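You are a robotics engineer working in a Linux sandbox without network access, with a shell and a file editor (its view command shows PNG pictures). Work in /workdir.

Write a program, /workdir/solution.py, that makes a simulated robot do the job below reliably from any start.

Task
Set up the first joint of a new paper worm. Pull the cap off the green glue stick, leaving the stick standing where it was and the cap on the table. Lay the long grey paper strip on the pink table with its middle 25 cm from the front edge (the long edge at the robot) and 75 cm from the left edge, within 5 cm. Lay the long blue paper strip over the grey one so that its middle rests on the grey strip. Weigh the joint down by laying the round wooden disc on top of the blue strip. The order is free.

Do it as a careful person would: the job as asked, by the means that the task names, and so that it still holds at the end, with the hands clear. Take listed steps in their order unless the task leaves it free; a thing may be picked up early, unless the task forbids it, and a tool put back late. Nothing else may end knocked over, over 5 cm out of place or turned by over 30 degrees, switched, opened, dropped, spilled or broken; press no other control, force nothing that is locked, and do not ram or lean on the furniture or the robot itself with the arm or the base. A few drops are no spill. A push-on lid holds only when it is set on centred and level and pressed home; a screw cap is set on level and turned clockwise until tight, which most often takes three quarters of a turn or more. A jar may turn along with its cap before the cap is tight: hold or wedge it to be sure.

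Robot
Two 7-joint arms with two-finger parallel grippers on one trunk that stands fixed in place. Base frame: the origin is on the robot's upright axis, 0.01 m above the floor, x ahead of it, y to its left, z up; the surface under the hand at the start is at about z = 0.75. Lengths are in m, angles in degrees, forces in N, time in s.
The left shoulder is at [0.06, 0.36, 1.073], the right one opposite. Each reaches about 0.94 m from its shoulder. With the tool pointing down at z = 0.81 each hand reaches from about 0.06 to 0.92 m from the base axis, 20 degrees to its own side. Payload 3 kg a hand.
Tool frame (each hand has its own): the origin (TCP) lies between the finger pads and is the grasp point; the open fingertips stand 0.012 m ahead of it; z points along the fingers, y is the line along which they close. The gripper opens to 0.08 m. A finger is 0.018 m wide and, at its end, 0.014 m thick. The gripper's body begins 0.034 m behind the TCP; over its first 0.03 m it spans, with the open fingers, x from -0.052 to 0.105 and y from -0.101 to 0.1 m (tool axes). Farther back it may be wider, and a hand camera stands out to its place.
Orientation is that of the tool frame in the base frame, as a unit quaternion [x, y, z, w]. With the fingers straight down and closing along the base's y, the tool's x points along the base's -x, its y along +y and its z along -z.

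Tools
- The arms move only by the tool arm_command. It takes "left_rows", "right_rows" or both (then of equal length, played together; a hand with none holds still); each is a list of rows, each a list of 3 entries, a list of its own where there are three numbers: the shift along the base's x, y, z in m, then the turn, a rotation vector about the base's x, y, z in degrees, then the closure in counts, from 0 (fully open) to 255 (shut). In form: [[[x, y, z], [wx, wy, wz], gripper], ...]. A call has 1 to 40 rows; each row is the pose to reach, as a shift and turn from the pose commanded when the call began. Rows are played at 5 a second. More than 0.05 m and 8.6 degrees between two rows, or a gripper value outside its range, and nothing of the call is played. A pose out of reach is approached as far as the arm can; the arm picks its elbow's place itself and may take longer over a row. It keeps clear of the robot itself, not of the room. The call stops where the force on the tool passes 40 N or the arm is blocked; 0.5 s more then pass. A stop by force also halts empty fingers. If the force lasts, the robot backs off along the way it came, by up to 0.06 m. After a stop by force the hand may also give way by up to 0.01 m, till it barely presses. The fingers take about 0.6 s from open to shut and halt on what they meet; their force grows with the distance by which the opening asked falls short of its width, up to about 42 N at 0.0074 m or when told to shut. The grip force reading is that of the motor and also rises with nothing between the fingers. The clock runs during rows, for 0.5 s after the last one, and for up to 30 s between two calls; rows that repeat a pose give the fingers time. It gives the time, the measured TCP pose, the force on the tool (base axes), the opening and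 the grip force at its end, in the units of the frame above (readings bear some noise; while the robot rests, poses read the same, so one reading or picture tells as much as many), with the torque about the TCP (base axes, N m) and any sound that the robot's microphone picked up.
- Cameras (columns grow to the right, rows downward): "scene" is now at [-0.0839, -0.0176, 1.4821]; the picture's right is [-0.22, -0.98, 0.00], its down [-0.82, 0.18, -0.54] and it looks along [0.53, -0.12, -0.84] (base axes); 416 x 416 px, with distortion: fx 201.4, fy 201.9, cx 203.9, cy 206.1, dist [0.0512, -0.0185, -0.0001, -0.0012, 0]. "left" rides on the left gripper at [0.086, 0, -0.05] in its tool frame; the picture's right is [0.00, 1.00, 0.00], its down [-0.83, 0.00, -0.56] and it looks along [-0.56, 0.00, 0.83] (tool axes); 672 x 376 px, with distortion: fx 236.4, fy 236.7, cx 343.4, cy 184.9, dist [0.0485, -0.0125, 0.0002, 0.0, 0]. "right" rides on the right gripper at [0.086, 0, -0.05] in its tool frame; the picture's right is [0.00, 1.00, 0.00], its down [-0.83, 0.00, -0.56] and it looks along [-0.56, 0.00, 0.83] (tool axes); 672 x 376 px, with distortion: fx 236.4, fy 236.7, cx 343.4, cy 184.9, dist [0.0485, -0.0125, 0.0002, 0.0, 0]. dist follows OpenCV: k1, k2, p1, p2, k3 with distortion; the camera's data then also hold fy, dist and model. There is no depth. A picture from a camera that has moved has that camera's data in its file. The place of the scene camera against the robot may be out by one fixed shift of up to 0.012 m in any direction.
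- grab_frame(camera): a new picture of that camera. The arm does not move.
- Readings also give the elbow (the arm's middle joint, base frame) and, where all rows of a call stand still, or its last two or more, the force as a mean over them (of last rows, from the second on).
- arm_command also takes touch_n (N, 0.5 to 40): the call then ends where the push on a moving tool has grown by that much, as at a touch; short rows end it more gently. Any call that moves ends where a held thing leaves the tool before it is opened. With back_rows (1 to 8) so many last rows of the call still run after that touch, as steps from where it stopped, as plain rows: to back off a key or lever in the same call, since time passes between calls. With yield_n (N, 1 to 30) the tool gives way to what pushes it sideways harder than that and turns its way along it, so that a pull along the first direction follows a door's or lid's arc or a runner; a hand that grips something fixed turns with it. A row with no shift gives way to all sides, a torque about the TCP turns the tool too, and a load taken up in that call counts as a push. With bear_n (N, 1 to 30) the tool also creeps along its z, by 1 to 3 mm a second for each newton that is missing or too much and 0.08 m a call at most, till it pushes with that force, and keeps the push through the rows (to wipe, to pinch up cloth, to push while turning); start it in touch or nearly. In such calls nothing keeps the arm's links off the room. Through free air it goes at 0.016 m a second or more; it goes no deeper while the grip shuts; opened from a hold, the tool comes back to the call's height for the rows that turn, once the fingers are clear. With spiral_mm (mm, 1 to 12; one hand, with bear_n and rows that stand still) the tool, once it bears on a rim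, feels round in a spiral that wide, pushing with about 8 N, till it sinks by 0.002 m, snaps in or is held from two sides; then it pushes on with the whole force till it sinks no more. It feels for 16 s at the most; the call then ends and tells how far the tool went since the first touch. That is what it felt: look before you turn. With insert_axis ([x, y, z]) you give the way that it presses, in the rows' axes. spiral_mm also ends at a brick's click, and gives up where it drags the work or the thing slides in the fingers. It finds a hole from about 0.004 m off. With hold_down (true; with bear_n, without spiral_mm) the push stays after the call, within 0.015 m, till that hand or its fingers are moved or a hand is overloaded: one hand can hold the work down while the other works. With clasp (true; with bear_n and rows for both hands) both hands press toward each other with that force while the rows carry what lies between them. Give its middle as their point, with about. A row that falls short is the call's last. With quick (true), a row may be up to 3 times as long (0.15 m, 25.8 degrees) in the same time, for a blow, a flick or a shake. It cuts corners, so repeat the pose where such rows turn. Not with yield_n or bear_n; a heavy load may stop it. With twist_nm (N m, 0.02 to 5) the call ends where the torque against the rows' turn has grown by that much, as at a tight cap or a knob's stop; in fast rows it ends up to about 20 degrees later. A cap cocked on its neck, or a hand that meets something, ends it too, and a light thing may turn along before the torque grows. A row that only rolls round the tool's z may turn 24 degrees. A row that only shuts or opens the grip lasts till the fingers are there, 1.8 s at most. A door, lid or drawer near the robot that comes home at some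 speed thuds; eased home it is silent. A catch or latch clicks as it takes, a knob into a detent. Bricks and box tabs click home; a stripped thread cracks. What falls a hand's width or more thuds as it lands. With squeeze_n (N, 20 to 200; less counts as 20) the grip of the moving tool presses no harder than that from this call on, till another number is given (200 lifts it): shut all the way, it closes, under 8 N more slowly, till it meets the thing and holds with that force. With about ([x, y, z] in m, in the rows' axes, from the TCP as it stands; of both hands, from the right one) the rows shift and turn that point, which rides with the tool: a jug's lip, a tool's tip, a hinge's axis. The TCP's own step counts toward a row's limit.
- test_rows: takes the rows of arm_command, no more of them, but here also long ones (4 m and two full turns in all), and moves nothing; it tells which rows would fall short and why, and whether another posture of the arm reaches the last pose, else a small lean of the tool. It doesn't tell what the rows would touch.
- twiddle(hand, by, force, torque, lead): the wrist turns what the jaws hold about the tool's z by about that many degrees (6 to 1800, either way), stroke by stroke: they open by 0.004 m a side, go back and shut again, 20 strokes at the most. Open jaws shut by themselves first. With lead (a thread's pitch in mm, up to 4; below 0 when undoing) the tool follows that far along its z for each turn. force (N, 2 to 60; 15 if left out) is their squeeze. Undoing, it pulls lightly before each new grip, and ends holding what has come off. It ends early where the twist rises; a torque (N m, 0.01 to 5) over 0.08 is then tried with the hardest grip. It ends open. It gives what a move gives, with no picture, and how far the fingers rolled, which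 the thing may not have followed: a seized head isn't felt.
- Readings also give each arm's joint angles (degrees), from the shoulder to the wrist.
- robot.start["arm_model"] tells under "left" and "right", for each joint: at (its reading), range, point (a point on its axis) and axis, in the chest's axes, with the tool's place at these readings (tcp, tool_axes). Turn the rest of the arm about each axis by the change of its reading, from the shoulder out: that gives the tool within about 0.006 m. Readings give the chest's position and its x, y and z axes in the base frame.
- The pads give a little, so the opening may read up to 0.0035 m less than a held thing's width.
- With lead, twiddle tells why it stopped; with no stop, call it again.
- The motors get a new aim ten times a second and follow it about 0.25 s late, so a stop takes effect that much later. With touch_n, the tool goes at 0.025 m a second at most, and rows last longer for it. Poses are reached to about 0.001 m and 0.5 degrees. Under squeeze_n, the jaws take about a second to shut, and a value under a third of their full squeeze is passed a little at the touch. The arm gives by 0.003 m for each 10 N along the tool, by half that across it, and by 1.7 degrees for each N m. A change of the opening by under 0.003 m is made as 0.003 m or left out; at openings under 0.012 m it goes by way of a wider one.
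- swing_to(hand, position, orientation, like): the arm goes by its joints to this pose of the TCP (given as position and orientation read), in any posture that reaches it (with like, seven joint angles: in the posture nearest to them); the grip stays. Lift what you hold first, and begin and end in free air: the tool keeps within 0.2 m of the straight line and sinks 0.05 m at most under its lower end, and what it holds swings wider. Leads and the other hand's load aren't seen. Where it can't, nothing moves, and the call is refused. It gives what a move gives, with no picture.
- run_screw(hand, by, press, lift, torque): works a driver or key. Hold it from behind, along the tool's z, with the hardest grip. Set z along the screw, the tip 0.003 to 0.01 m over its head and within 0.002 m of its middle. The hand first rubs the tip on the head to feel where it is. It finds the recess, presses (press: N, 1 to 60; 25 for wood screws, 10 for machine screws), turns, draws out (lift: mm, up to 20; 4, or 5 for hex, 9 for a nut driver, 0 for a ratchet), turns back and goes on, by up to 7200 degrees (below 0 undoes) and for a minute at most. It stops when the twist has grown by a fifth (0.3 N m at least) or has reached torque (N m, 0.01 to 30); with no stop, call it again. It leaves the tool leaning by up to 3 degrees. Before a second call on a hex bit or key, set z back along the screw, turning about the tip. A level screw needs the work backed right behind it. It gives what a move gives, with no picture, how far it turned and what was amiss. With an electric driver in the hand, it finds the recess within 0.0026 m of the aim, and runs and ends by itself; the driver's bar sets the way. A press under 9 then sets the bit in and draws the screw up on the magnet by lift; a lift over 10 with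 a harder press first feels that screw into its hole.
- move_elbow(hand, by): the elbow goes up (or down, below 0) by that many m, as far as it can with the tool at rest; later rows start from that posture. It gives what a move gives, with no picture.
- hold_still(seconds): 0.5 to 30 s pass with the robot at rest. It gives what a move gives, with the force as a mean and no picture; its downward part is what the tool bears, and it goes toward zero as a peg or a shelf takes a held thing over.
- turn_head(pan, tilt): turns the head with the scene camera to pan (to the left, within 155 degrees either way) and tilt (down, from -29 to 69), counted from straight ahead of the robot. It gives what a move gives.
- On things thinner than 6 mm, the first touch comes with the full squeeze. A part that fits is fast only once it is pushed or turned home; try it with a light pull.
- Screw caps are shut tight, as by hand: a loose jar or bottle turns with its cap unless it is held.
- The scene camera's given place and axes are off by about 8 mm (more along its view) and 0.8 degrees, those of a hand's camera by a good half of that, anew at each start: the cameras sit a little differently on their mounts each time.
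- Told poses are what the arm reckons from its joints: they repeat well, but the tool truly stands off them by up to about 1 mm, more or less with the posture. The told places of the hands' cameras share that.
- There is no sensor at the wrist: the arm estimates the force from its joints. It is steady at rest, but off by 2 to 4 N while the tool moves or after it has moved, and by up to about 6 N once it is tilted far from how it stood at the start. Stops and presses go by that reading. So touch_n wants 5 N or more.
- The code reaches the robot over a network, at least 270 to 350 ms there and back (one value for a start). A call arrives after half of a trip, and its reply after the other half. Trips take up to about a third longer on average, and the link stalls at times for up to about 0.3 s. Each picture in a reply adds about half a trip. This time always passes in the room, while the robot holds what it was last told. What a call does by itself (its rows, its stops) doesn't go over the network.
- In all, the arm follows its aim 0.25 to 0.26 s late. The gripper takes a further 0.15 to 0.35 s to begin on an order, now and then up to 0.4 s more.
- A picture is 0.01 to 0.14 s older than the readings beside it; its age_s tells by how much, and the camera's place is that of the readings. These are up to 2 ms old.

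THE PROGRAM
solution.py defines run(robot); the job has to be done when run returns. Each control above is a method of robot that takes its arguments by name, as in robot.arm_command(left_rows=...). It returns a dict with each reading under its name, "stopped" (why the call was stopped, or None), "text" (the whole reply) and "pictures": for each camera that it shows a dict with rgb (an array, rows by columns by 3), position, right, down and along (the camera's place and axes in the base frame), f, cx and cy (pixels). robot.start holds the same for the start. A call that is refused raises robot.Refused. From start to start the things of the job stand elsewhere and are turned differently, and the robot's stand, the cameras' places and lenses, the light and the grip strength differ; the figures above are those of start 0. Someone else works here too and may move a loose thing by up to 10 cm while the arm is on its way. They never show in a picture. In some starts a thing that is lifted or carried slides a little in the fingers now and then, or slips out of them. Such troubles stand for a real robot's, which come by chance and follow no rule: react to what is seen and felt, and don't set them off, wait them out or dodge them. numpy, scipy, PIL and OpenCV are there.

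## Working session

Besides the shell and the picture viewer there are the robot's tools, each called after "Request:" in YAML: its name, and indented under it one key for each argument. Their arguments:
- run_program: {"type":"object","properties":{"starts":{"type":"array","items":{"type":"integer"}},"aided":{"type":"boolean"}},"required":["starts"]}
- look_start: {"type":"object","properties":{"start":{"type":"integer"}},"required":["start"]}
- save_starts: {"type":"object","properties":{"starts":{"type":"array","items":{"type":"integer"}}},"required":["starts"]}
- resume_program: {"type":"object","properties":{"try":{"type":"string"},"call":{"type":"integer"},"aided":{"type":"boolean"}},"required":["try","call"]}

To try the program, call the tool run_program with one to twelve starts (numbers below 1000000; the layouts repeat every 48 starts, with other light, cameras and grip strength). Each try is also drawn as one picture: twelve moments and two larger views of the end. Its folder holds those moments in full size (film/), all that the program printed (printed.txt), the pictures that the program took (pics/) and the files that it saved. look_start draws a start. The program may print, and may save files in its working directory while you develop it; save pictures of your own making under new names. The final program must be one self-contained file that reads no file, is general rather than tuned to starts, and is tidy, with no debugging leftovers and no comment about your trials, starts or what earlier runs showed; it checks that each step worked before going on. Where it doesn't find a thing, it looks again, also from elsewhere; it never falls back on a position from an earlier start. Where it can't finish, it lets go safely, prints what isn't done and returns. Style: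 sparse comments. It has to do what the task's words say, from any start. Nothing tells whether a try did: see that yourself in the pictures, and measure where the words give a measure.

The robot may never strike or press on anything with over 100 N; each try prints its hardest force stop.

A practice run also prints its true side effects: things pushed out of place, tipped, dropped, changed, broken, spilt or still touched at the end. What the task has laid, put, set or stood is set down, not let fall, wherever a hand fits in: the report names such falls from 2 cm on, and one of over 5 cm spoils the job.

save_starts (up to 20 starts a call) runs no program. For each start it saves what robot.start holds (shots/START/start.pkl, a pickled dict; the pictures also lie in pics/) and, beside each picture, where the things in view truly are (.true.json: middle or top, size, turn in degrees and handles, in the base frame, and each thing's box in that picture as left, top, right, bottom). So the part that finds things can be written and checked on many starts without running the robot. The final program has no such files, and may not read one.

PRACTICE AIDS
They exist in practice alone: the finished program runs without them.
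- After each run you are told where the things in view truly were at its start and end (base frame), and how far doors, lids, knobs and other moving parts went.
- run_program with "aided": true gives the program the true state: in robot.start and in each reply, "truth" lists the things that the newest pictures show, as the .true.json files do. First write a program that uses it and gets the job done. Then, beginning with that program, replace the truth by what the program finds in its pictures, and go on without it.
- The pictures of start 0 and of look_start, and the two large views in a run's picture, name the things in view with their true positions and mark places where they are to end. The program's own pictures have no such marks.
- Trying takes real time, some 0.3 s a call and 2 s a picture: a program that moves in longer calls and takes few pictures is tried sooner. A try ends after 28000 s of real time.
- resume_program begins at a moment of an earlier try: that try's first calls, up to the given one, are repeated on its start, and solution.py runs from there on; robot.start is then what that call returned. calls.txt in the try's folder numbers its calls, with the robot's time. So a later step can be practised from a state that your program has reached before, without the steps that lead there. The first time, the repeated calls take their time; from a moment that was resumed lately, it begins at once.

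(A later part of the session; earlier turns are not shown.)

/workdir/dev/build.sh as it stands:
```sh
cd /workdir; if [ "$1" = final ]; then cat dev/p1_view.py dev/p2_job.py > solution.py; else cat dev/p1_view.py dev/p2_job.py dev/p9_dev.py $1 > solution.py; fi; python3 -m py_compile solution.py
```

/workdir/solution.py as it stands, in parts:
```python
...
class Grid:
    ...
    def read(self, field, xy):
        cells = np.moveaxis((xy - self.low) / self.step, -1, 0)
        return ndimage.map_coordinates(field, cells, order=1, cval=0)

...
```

```bash
cd /workdir && sed -n '421,$p' dev/p2_job.py; grep -n -B3 -A3 "passed its" runs/029_start172/log.txt | cut -c1-400
```

```text
                poses = np.array([[*(at[:2] + offset * heading(at[2])), at[2] - 90] for at in (strip, goal)])
                flips = round((arm.easy_yaw(poses.mean(0)) - poses[:, 2].mean()) / 180)
                poses[:, 2] += 180 * flips
                stretch, strain = arm.stretch(poses).max(), arm.strain(poses).max()
                gap = min(self.table.air_gap(HAND_SHAPE, poses).min(),
                          self.table.floor_gap(FINGER_SHAPE, poses[0], ignore))
                blocked = self.table.floor_gap(FINGER_SHAPE, along_route(poses), ignore).min() < 0.003
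                cost = abs(offset) - 2 * opening + 0.3 * stretch + 5 * strain + 5 * max(0.025 - gap, 0) + 0.2 * blocked
                if strain < MOST_STRAIN and gap > 0.003:
                    options.append((cost, Slide(arm, poses, strip_shape(offset if flips % 2 else -offset), opening)))
        return min(options, key=lambda option: option[0])[1] if options else None

    def plan_slide(self, name, goal, ignore=(), over=()):
        """The ignored things will be gone by then; the strip itself may pass over some more."""
        hold = self.hold_on_strip(name, goal, [name, *ignore])
        if hold is None:
            return None
        route = self.table.route(hold.arm, *hold.route, hold.shape, [name, *ignore, *over])
        return None if route is None else hold._replace(route=route)

    def room_for(self, strip, ignore):
        return self.table.floor_gap(strip_shape(), strip + [0, 0, 90], ignore)

    def plan_slides(self, moves):
        """The slides for moves (name, goal) made one after the other."""
        before, slides = dict(self.things), []
        for name, goal in moves:
            slides.append(self.plan_slide(name, goal, RADIUS) if self.room_for(goal, [name, *RADIUS]) > 0.006 else None)
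            self.things[name] = goal
        self.things.update(before)
        return slides

    def press(self, arm, name, pose, reach=0.02, depth=PRESS_DEPTH, opening=OPEN):
        """Set both fingertips on a strip, if it is seen to reach so far each way, and bear on it."""
        above = (*pose[:2], self.z + TIP + 0.014, pose[2], 90)
        arm.go((*pose[:2], self.z + TRAVEL_HEIGHT, pose[2], 90), above, above, step=0.03)
        view = arm.view()
        if view.share(view.coloured(name) | ~view.table, lifted(midline(pose + [0, 0, 90], reach), self.z)) < 0.9:
            raise Trouble(f"the {name} strip is not under the fingers")
        if Arm.counts(opening) != arm.closure:
            arm.grip(opening)
        for _ in range(2):
            if arm.feel_down(self.z + TIP - 0.008) and arm.height < self.z + TIP + 0.0035:
                arm.go(arm.at_height(arm.height - depth), step=0.002)
                return
        raise Trouble(f"the fingers did not come down on the {name} strip")

    @staticmethod
    def drag(arm, route, step):
        arm.go(*[(x, y, arm.pose[2], yaw, 90) for x, y, yaw in route], step=step, turn=4)

    def rise(self, arm):
        arm.play(arm.at_height(arm.height + 0.012), step=0.006)
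        arm.closure = 0
        arm.go(arm.at_height(self.z + TRAVEL_HEIGHT), step=0.03)

    def slide(self, name, goal, over=()):
        for looked in (False, True):
            plan = self.plan_slide(name, goal, over=over)
            if plan is None:
                raise Trouble(f"no free way for the {name} strip")
            if not looked or length(plan.arm.pose[:2] - plan.route[0, :2]) > 0.05:
                self.hover(plan.arm, plan.route[0])
                if self.look(plan.arm, name):
                    return
        self.press(plan.arm, name, plan.route[0], opening=plan.opening)
        self.drag(plan.arm, plan.route[1:], 0.015)
        self.rise(plan.arm)
        self.look(plan.arm, name)

    def bridge(self):
        """Arch the blue strip, run it along the grey one and let it down on the middle."""
        arm = self.handier_arm(self.things["blue"], self.things["grey"])

        def hold():
            blue = self.things["blue"]
            return np.append(blue[:2], nearest_turn(blue[2] + 90, yaw))

        yaw = arm.easy_yaw(self.things["blue"])
        yaw = hold()[2]
        self.hover(arm, hold())
        if self.look(arm, "blue") or self.look(arm, "grey") or not self.lined_up():
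            return
        grey, start = self.things["grey"], hold()
        yaw = nearest_turn(grey[2], start[2])
        self.press(arm, "blue", start, 0.135, ARCH_DEPTH)
        self.drag(arm, [(*(grey[:2] + in_strip(grey, start[:2])[0] * heading(grey[2])), yaw)], 0.005)
        arm.grip(ARCH_OPENING)
        view = arm.view()
        if view.share(view.coloured("blue"), lifted(arm.pose[:2] - 0.005 * heading(yaw), self.z + 0.014)) < 0.5:
            raise Trouble("the blue strip did not arch")
        self.drag(arm, [(*grey[:2], yaw)], 0.01)
        arm.grip(OPEN)
        self.rise(arm)
        self.look(arm, "blue", "grey")

    def square(self):
        return abs(nearest_turn(self.things["blue"][2] - self.things["grey"][2], 90) - 90) < 15

    def lined_up(self):
        """Whether the blue strip waits square to the grey one, just off its end."""
        along, across = in_strip(self.things["grey"], self.things["blue"][:2])
        return self.square() and abs(abs(along) - RUN_UP - 0.004) < 0.02 and abs(across) < 0.02

    def crossed(self):
        """Whether the blue strip lies somewhere across and on top of the grey one."""
        grey, blue = self.things["grey"], self.things["blue"]
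        along, across = in_strip(grey, midline(blue, 0.12))
        steep = abs(nearest_turn(blue[2] - grey[2], 0)) > 45
        return steep and ((np.abs(along) < 0.14) & (np.abs(across) < 0.004)).any() and not self.table.blue_under

    def grey_laid(self):
        return length(self.things["grey"][:2] - self.table.goal) < 0.025

    def blue_laid(self):
        along, across = in_strip(self.things["grey"], self.things["blue"][:2])
        return self.crossed() and abs(along) < 0.03 and abs(across) < 0.01

    def disc_laid(self):
        grey, blue, disc = (self.things[name] for name in JOINT)
        return self.crossed() and length(disc - crossing(grey, blue)) < 0.008

    def plan_joint(self):
        """The next move toward the grey strip in its place and the blue one off its end, and all slides to come."""
        grey, blue = self.things["grey"], self.things["blue"]
        settled = self.grey_laid()
        middle = grey[:2] if settled else self.table.goal
        options = []
        for angle in grey[2] + np.arange(0, 360, 6):
            stays = settled and abs(nearest_turn(angle - grey[2], 0)) < 1
            goal, wait = np.append(middle, angle), np.append(middle + RUN_UP * heading(angle), angle + 90)
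            run = along_route([(*wait[:2], angle), goal])
            arm = self.handier_arm(wait, middle)
            hand = run + [0, 0, nearest_turn(angle, arm.easy_yaw(wait)) - angle]
            gap = min(self.table.floor_gap(strip_shape(), run, self.things).min(),
                      self.table.air_gap(HAND_SHAPE, hand).min(), 1 if stays else self.room_for(goal, self.things))
            tightest = gap if stays else min(gap, self.room_for(goal, ["grey", *RADIUS]))
            turns = abs(nearest_turn(angle - grey[2], 0)) + abs(nearest_turn(wait[2] - blue[2], 0))
            strain = arm.strain(run).max()
            cost = length(wait[:2] - blue[:2]) + 0.001 * turns + 8 * max(0.035 - tightest, 0) + 5 * strain - stays
            if gap > 0.006 and strain < MOST_STRAIN:
                moves = [("blue", wait)] if stays else [("grey", goal), ("blue", wait)]
                options.append((cost, moves, Slide(arm, run[[0, -1]], strip_shape())))
        for order, (_, moves, run) in product((1, -1), sorted(options, key=lambda option: option[0])[:12]):
            slides = self.plan_slides(moves[::order])
            if all(slides):
                return moves[::order][0], slides + [run]
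        raise Trouble("no room to cross the strips")

    def make_way(self, *slides):
        """Put aside a thing that lies where the slides pass; tells whether there was one."""
        if not all(slides):
            raise Trouble("no free way for the strips")
        swept = np.vstack([placed(slide.shape, along_route(slide.route)).reshape(-1, 2) for slide in slides])
        for name in RADIUS:
            if self.table.things_gap(swept, [name]).min() < 0.03:
                self.put_aside(name, swept)
                return True
        return False

    def advance_joint(self):
        """Take the next step toward the weighted joint."""
        if not self.joint_known():
            raise Trouble("a part of the joint is missing")
        grey, blue = self.things["grey"], self.things["blue"]
        if self.grey_laid() and self.blue_laid():
            self.weigh_down()
        elif self.crossed():
            name, other = ("blue", "grey") if self.grey_laid() else ("grey", "blue")
            goal = np.append(grey[:2] if name == "blue" else self.table.goal, self.things[name][2])
            if not self.make_way(self.plan_slide(name, goal, RADIUS, [other])):
                self.slide(name, goal, [other])
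        elif self.grey_laid() and self.lined_up():
            if not self.make_way(Slide(None, [(*blue[:2], grey[2]), grey], strip_shape())):
                self.bridge()
        else:
            move, slides = self.plan_joint()
            if not self.make_way(*slides):
                self.slide(*move)

    # the round things

    def weigh_down(self):
        """Bring the disc to the joint; if neither arm reaches both, by way of a place between them."""
        disc, joint = self.things["disc"], self.things["blue"][:2]
        if self.handier_arm(disc, joint).strain([disc, joint]).max() < MOST_STRAIN / 2:
            self.carry("disc")
        else:
            self.put_aside("disc", joint[None], self.arms)

    def put_aside(self, name, keep_off, arms=()):
        """Move a round thing to the nearest roomy place that the given arms reach too."""
        at = self.things[name]
        spots = self.table.spots(at, 180)
        good = self.table.floor_gap(POINT_SHAPE, spots, [name]) > 0.07
        good &= self.table.air_gap(POINT_SHAPE, spots) > 0.14
        for arm in (self.handier_arm(at), *arms):
            good &= arm.strain(spots) == 0
        for spot in spots[good]:
            if length(keep_off - spot[:2]).min() > 0.1:
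                self.carry(name, spot[:2])
                return
        raise Trouble(f"no place for the {name}")

    def grasp_yaw(self, arm, name, yaws):
        """Of the given yaws, the one that leaves the open hand most room."""
        at = self.things[name]
        poses = np.column_stack([np.tile(at, (len(yaws), 1)), yaws])
        air = self.table.air_gap(HAND_SHAPE, poses)
        floor = self.table.floor_gap(FINGER_SHAPE, poses, [name])
        merit = 3 * np.minimum(air, 0.025) + np.minimum(floor, 0.015) - 6e-5 * np.abs(yaws - arm.easy_yaw(at))
        if air[merit.argmax()] < 0.002:
            raise Trouble(f"no room for the hand at the {name}")
        return yaws[merit.argmax()]

    def carry(self, name, spot=None):
        """Carry a round thing low over the table to a spot, or with none to the blue strip's middle."""
        at = self.things[name]
        arm = self.handier_arm(at, self.things["blue"] if spot is None else spot)
        yaws = arm.easy_yaw(at) + np.arange(-130, 131, 5)
        self.hover(arm, (*at, self.grasp_yaw(arm, name, yaws)))
        if self.look(arm, name):
            return
        yaw, blue = self.grasp_yaw(arm, name, yaws), self.things["blue"]
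        if spot is None:
            easy = np.clip(yaw, *(arm.easy_yaw(blue) + np.array([-40, 40])))
            end = (*blue[:2], nearest_turn(blue[2] + 45, easy, 90))
        else:
            end = (*spot, np.clip(yaw, *(arm.easy_yaw(spot) + np.array([-80, 80]))))
        route = self.table.route(arm, (*self.things[name], yaw), end)
        if route is None:
            raise Trouble(f"no free way for the {name}")
        self.pick(arm, name, yaw)
        height = self.z + TIP + CARRY_HEIGHT
        try:
            arm.go(arm.at_height(height), step=0.005)
            arm.go(*[(x, y, height, angle, 90) for x, y, angle in route[1:]], step=0.02, turn=6)
            if spot is None:
                self.centre_on_joint(arm)
            self.put_down(arm)
            changed = JOINT if spot is None else [name]
        except Slipped:
            print(f"the {name} slipped out")
            changed = [name]
        self.rise(arm)
        self.look(arm, *changed)

    def centre_on_joint(self, arm):
        view = arm.view()
        seen = {name: recentre(view, name, self.things[name], self.z) for name in STRIP_WIDTH}
        self.things.update({name: strip for name, strip in seen.items() if strip is not None})
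        arm.go((*crossing(self.things["grey"], self.things["blue"]), *arm.pose[2:]))

    def pick(self, arm, name, yaw):
        at, low = self.things[name], self.z + TIP
        above = (*at, low + CARRY_HEIGHT, yaw, 90)
        arm.go((*at, self.z + TRAVEL_HEIGHT, yaw, 90), above, above, step=0.03)
        seen = self.table.find(arm.view(), name)
        if seen is None or length(seen - at) > 0.008:
            raise Trouble(f"the {name} is not between the fingers")
        arm.go((*seen, low + 0.009, yaw, 90))
        felt = arm.feel_down(low - 0.004)
        if arm.height > low + 0.004:
            raise Trouble(f"the fingers did not get down beside the {name}")
        arm.go(arm.at_height((arm.height if felt else low) + SKIM))
        if abs(arm.grip(0, 30) - 2 * RADIUS[name]) > 0.008:
            raise Trouble(f"the {name} was not caught")

    def put_down(self, arm):
        arm.feel_down(self.z + TIP + SKIM + JOINT_HEIGHT)
        arm.grip(min(arm.opening + 0.014, OPEN))

    # the glue stick

    def stick_poses(self, yaw, lean, shift=0):
        """Poses that hold the body (right hand) and the cap (left hand) from opposite sides."""
        stick = self.stick + shift
        body = np.array([*(stick - 0.002 * heading(yaw)), self.z + 0.048, yaw, 20])
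        cap = np.array([*stick, self.z + CAP_GRIP_HEIGHT, yaw, 90 + lean])
        return body, cap

    @staticmethod
    def beside(pose, away, up):
        return pose + [*(away * heading(pose[3])), up, 0, 0]

    def plan_pull(self):
        """The hands' yaw, the left one's lean and the stick's shift."""
        for distance, lean, yaw in product(STICK_SHIFTS, (45, 52), (110, 100, 120, 90, 130, 80, 140, 70)):
            shift = -distance * self.left.outward(self.stick)
            body = self.stick_poses(yaw, lean)[0]
            shifted, cap = self.stick_poses(yaw, lean, shift)
            approach = self.beside(body, -0.06, 0.1), self.beside(body, -0.05, 0.02), self.beside(body, -0.03, 0)
            if (self.table.room_to_pull(shift, yaw) and self.right.reaches(*approach, body, shifted)
                    and self.left.reaches(self.beside(cap, 0.07, 0.07), cap)):
                return yaw, lean, shift
        raise Trouble("no way for both hands to the glue stick")

    def cap_spot(self, stick, yaw):
        spots = self.table.spots(stick + 0.075 * heading(yaw), yaw)
        good = ((self.table.floor_gap(CAP_SHAPE, spots) > 0.012) & (self.table.air_gap(LEANING_SHAPE, spots) > 0.012)
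                & ((spots[:, :2] - stick) @ heading(yaw) > 0.06) & (self.left.strain(spots) < 0.09))
        if not good.any():
            raise Trouble("no place for the cap")
        return spots[good][0, :2]

    def sight_stick(self, within=0.02):
        seen = fit_cap(self.right.view(), self.stick, self.z + CAPPED_HEIGHT)
        if seen is None or length(seen - self.stick) > within:
            raise Trouble("the capped glue stick is not where it was")
        self.stick = seen

    def uncap(self):
        left, right = self.arms
        if self.table.stick is None:
            raise Trouble("the glue stick is missing")
        self.stick = self.table.stick
        for arm in self.arms:
            self.park(arm, self.table.goal)
        yaw, lean, shift = self.plan_pull()
        spot = self.cap_spot(self.stick + shift, yaw)
        left.closure = right.closure = Arm.counts(0.06)
        for away, up in ((-0.06, 0.1), (-0.045, 0.02)):
            pose = self.beside(self.stick_poses(yaw, lean)[0], away, up)
            right.go(pose, pose, step=0.03)
            self.sight_stick()
        body = self.stick_poses(yaw, lean)[0]
        shifted, cap = self.stick_poses(yaw, lean, shift)
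        try:
            right.go(self.beside(body, -0.03, 0), body, step=0.008)
            self.sight_stick(0.008)
            if abs(right.grip(0) - 2 * STICK_RADIUS) > 0.005:
                raise Trouble("the glue stick was not caught")
            if shift.any():
                right.go(shifted, step=0.004)
            left.go(self.beside(cap, 0.07, 0.07), self.beside(cap, 0.04, 0))
            left.go(cap, step=0.008)
            self.pull(cap)
            self.set_cap_down(spot, yaw)
        finally:
            if length(left.pose[:2] - cap[:2]) < 0.06:
                if not self.uncapped:
                    left.grip(0.06)
                left.play(self.beside(left.pose, 0.07, 0), step=0.015)
            self.release_stick(body)

    def pull(self, cap):
        left = self.left
        if abs(left.grip(0) - 2 * CAP_RADIUS) > 0.005:
            raise Trouble("the cap was not caught")
        stopped = left.play(self.beside(cap, 0, 0.03), step=0.002)
        view = left.view()
        below = left.measured()[0] + np.append(STICK_RADIUS * heading(cap[3]), 0) - np.outer((0.019, 0.021, 0.023), UP)
        followed = view.share(view.coloured("green"), below) > 0.5
        if left.holding and (stopped or followed):
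            left.play(cap, step=0.003, touch_n=25)
            raise Trouble("the cap did not come off")
        if not left.holding:
            left.grip(0.06)
            left.go(self.beside(left.pose, 0.07, 0), step=0.015)
            self.uncapped = fit_cap(self.right.view(), cap[:2], self.z + CAPPED_HEIGHT) is None
            raise Trouble("the cap slipped out")
        self.uncapped = True

    def set_cap_down(self, spot, yaw):
        """Stand the cap on the table; the hand is tipped just enough for its camera to clear."""
        left = self.left
        tip = np.radians(left.pose[4] - CAP_DOWN_PITCH)
        under = (CAP_GRIP_HEIGHT - CAPPED_HEIGHT + CAP_HEIGHT) * np.cos(tip) + CAP_RADIUS * np.sin(tip)
        down = np.array([*spot, self.z + under + 0.0005, yaw, CAP_DOWN_PITCH])
        left.go(self.beside(left.pose, 0.04, -0.005), self.beside(down, 0, 0.05), self.beside(down, 0, 0.008),
                step=0.025, squeeze_n=20)
        left.feel_down(down[2])
        left.grip(0.03)
        left.grip(0.05)
        self.rise(left)

    def release_stick(self, body):
        right = self.right
        if right.holding:
            if length(right.pose[:2] - body[:2]) > 0.003:
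                right.play(body, step=0.004)
            right.feel_down(body[2] - 0.012)
        right.grip(0.03)
        right.grip(0.06)
        right.go(self.beside(right.pose, -0.03, 0.004), self.beside(body, -0.05, 0.02), step=0.01)
        right.go(self.beside(body, -0.06, 0.1))

    # the whole

    def joint_known(self):
        return all(name in self.things for name in JOINT)

    def joint_done(self):
        return self.joint_known() and self.grey_laid() and self.blue_laid() and self.disc_laid()

    def cap_laid(self):
        if "cap" not in self.things:
            return False
        cap = self.things["cap"][None]
        return self.table.things_gap(cap, JOINT)[0] > 0.018 and self.table.grid.read(self.table.low, cap)[0] > 0.03

    def open_points(self):
        if self.table is None:
            return ["everything"]
        known = self.joint_known()
        checks = {"the cap is off the glue stick": self.uncapped,
                  "the glue stick stands in its place": self.table.stick_stands,
                  "the cap is on the bare table": self.cap_laid(),
                  "the grey strip is in its place": known and self.grey_laid(),
                  "the blue strip's middle is on the grey one": known and self.blue_laid(),
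                  "the disc is on the joint": known and self.disc_laid()}
        return [point for point, done in checks.items() if not done]

    def persist(self, step, done, tries):
        """Repeat a step until it is done, looking round afresh after any trouble."""
        troubles, in_doubt = 0, False
        for _ in range(4 * tries):
            try:
                if in_doubt:
                    self.let_go()
                    self.survey(turns=min(troubles, 3))
                    in_doubt = False
                if done() or troubles >= tries:
                    return
                step()
            except (Trouble, self.robot.Refused) as trouble:
                print("trouble:", trouble)
                troubles, in_doubt = troubles + 1, True
                if troubles > tries:
                    raise

    def work(self):
        shots = self.survey(rough=True)
        self.calibrate()
        self.survey(shots)
        self.persist(self.advance_joint, self.joint_done, 6)
        self.persist(self.uncap, lambda: self.uncapped, 4)
        if "cap" not in self.things:
            self.survey()
        self.persist(lambda: self.put_aside("cap", self.stick[None]),
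                     lambda: "cap" not in self.things or self.cap_laid(), 3)
        self.persist(self.advance_joint, self.joint_done, 3)


def run(robot):
    job = Job(robot)
    try:
        job.work()
    except Exception as trouble:
        print("giving up:", trouble)
    job.let_go()
    undone = job.open_points()
    print("not done: " + "; ".join(undone) if undone else "done")
103-89 189.8 weigh_down/carry/pick/go l [0.3735, 0.0068, 0.7796] [-0.6, 0.5, 1.1] 0.0801  
104-90 None weigh_down/carry/pick/view/snapshot l None None None  
105-91 191.6 weigh_down/carry/pick/go l [0.3741, 0.0057, 0.7752] [-0.2, 1.4, 1.1] 0.0801  
106:92 194.6 weigh_down/carry/pick/feel_down l [0.3748, 0.0054, 0.7658] [-0.3, 0.7, 0.6] 0.0801 stopped in row 11 (left hand): the force on the tool passed its limit  
107-93 195.7 weigh_down/carry/pick/go l [0.3748, 0.0055, 0.7673] [-1.0, -0.1, 0.1] 0.0801  
108-94 198.5 weigh_down/carry/pick/grip l [0.3749, 0.0055, 0.7673] [-1.1, -0.1, 0.1] 0.058  
109-95 200.1 weigh_down/carry/go l [0.3741, 0.0052, 0.7799] [0.6, 1.6, -1.0] 0.058  
```

```bash
cd /workdir && sh dev/build.sh final && python3 - <<'E'
import ast,re,collections
src=open('solution.py').read()
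t=ast.parse(src)
names=collections.Counter(re.findall(r'[A-Za-z_]\w*',src))
defs=set()
for n in ast.walk(t):
    if isinstance(n,(ast.FunctionDef,ast.ClassDef)): defs.add(n.name)
    if isinstance(n,ast.Name) and isinstance(n.ctx,ast.Store): defs.add(n.id)
    if isinstance(n,ast.Attribute) and isinstance(n.ctx,ast.Store): defs.add(n.attr)
    if isinstance(n,ast.arg): defs.add(n.arg)
    if isinstance(n,ast.alias): defs.add((n.asname or n.name))
print('used once:',[d for d in defs if names[d]<2])
# locals never loaded
for f in ast.walk(t):
    if isinstance(f,ast.FunctionDef):
        st={n.id for n in ast.walk(f) if isinstance(n,ast.Name) and isinstance(n.ctx,ast.Store)}|{a.arg for a in f.args.args}
        ld={n.id for n in ast.walk(f) if isinstance(n,ast.Name) and isinstance(n.ctx,ast.Load)}
        u=st-ld-{'_','self'}
        if u: print(f.name,u)
print('long:',[i+1 for i,l in enumerate(src.splitlines()) if len(l)>120])
print(re.findall(r'open\(|truth|pickle|imwrite|\.save|time\.',src))
E
wc solution.py; cp solution.py dev/final_b.py; grep -ih "hardest" runs/029_start172/*.txt | head
```

```text
used once: []
long: []
[]
 1307  6941 61192 solution.py
```

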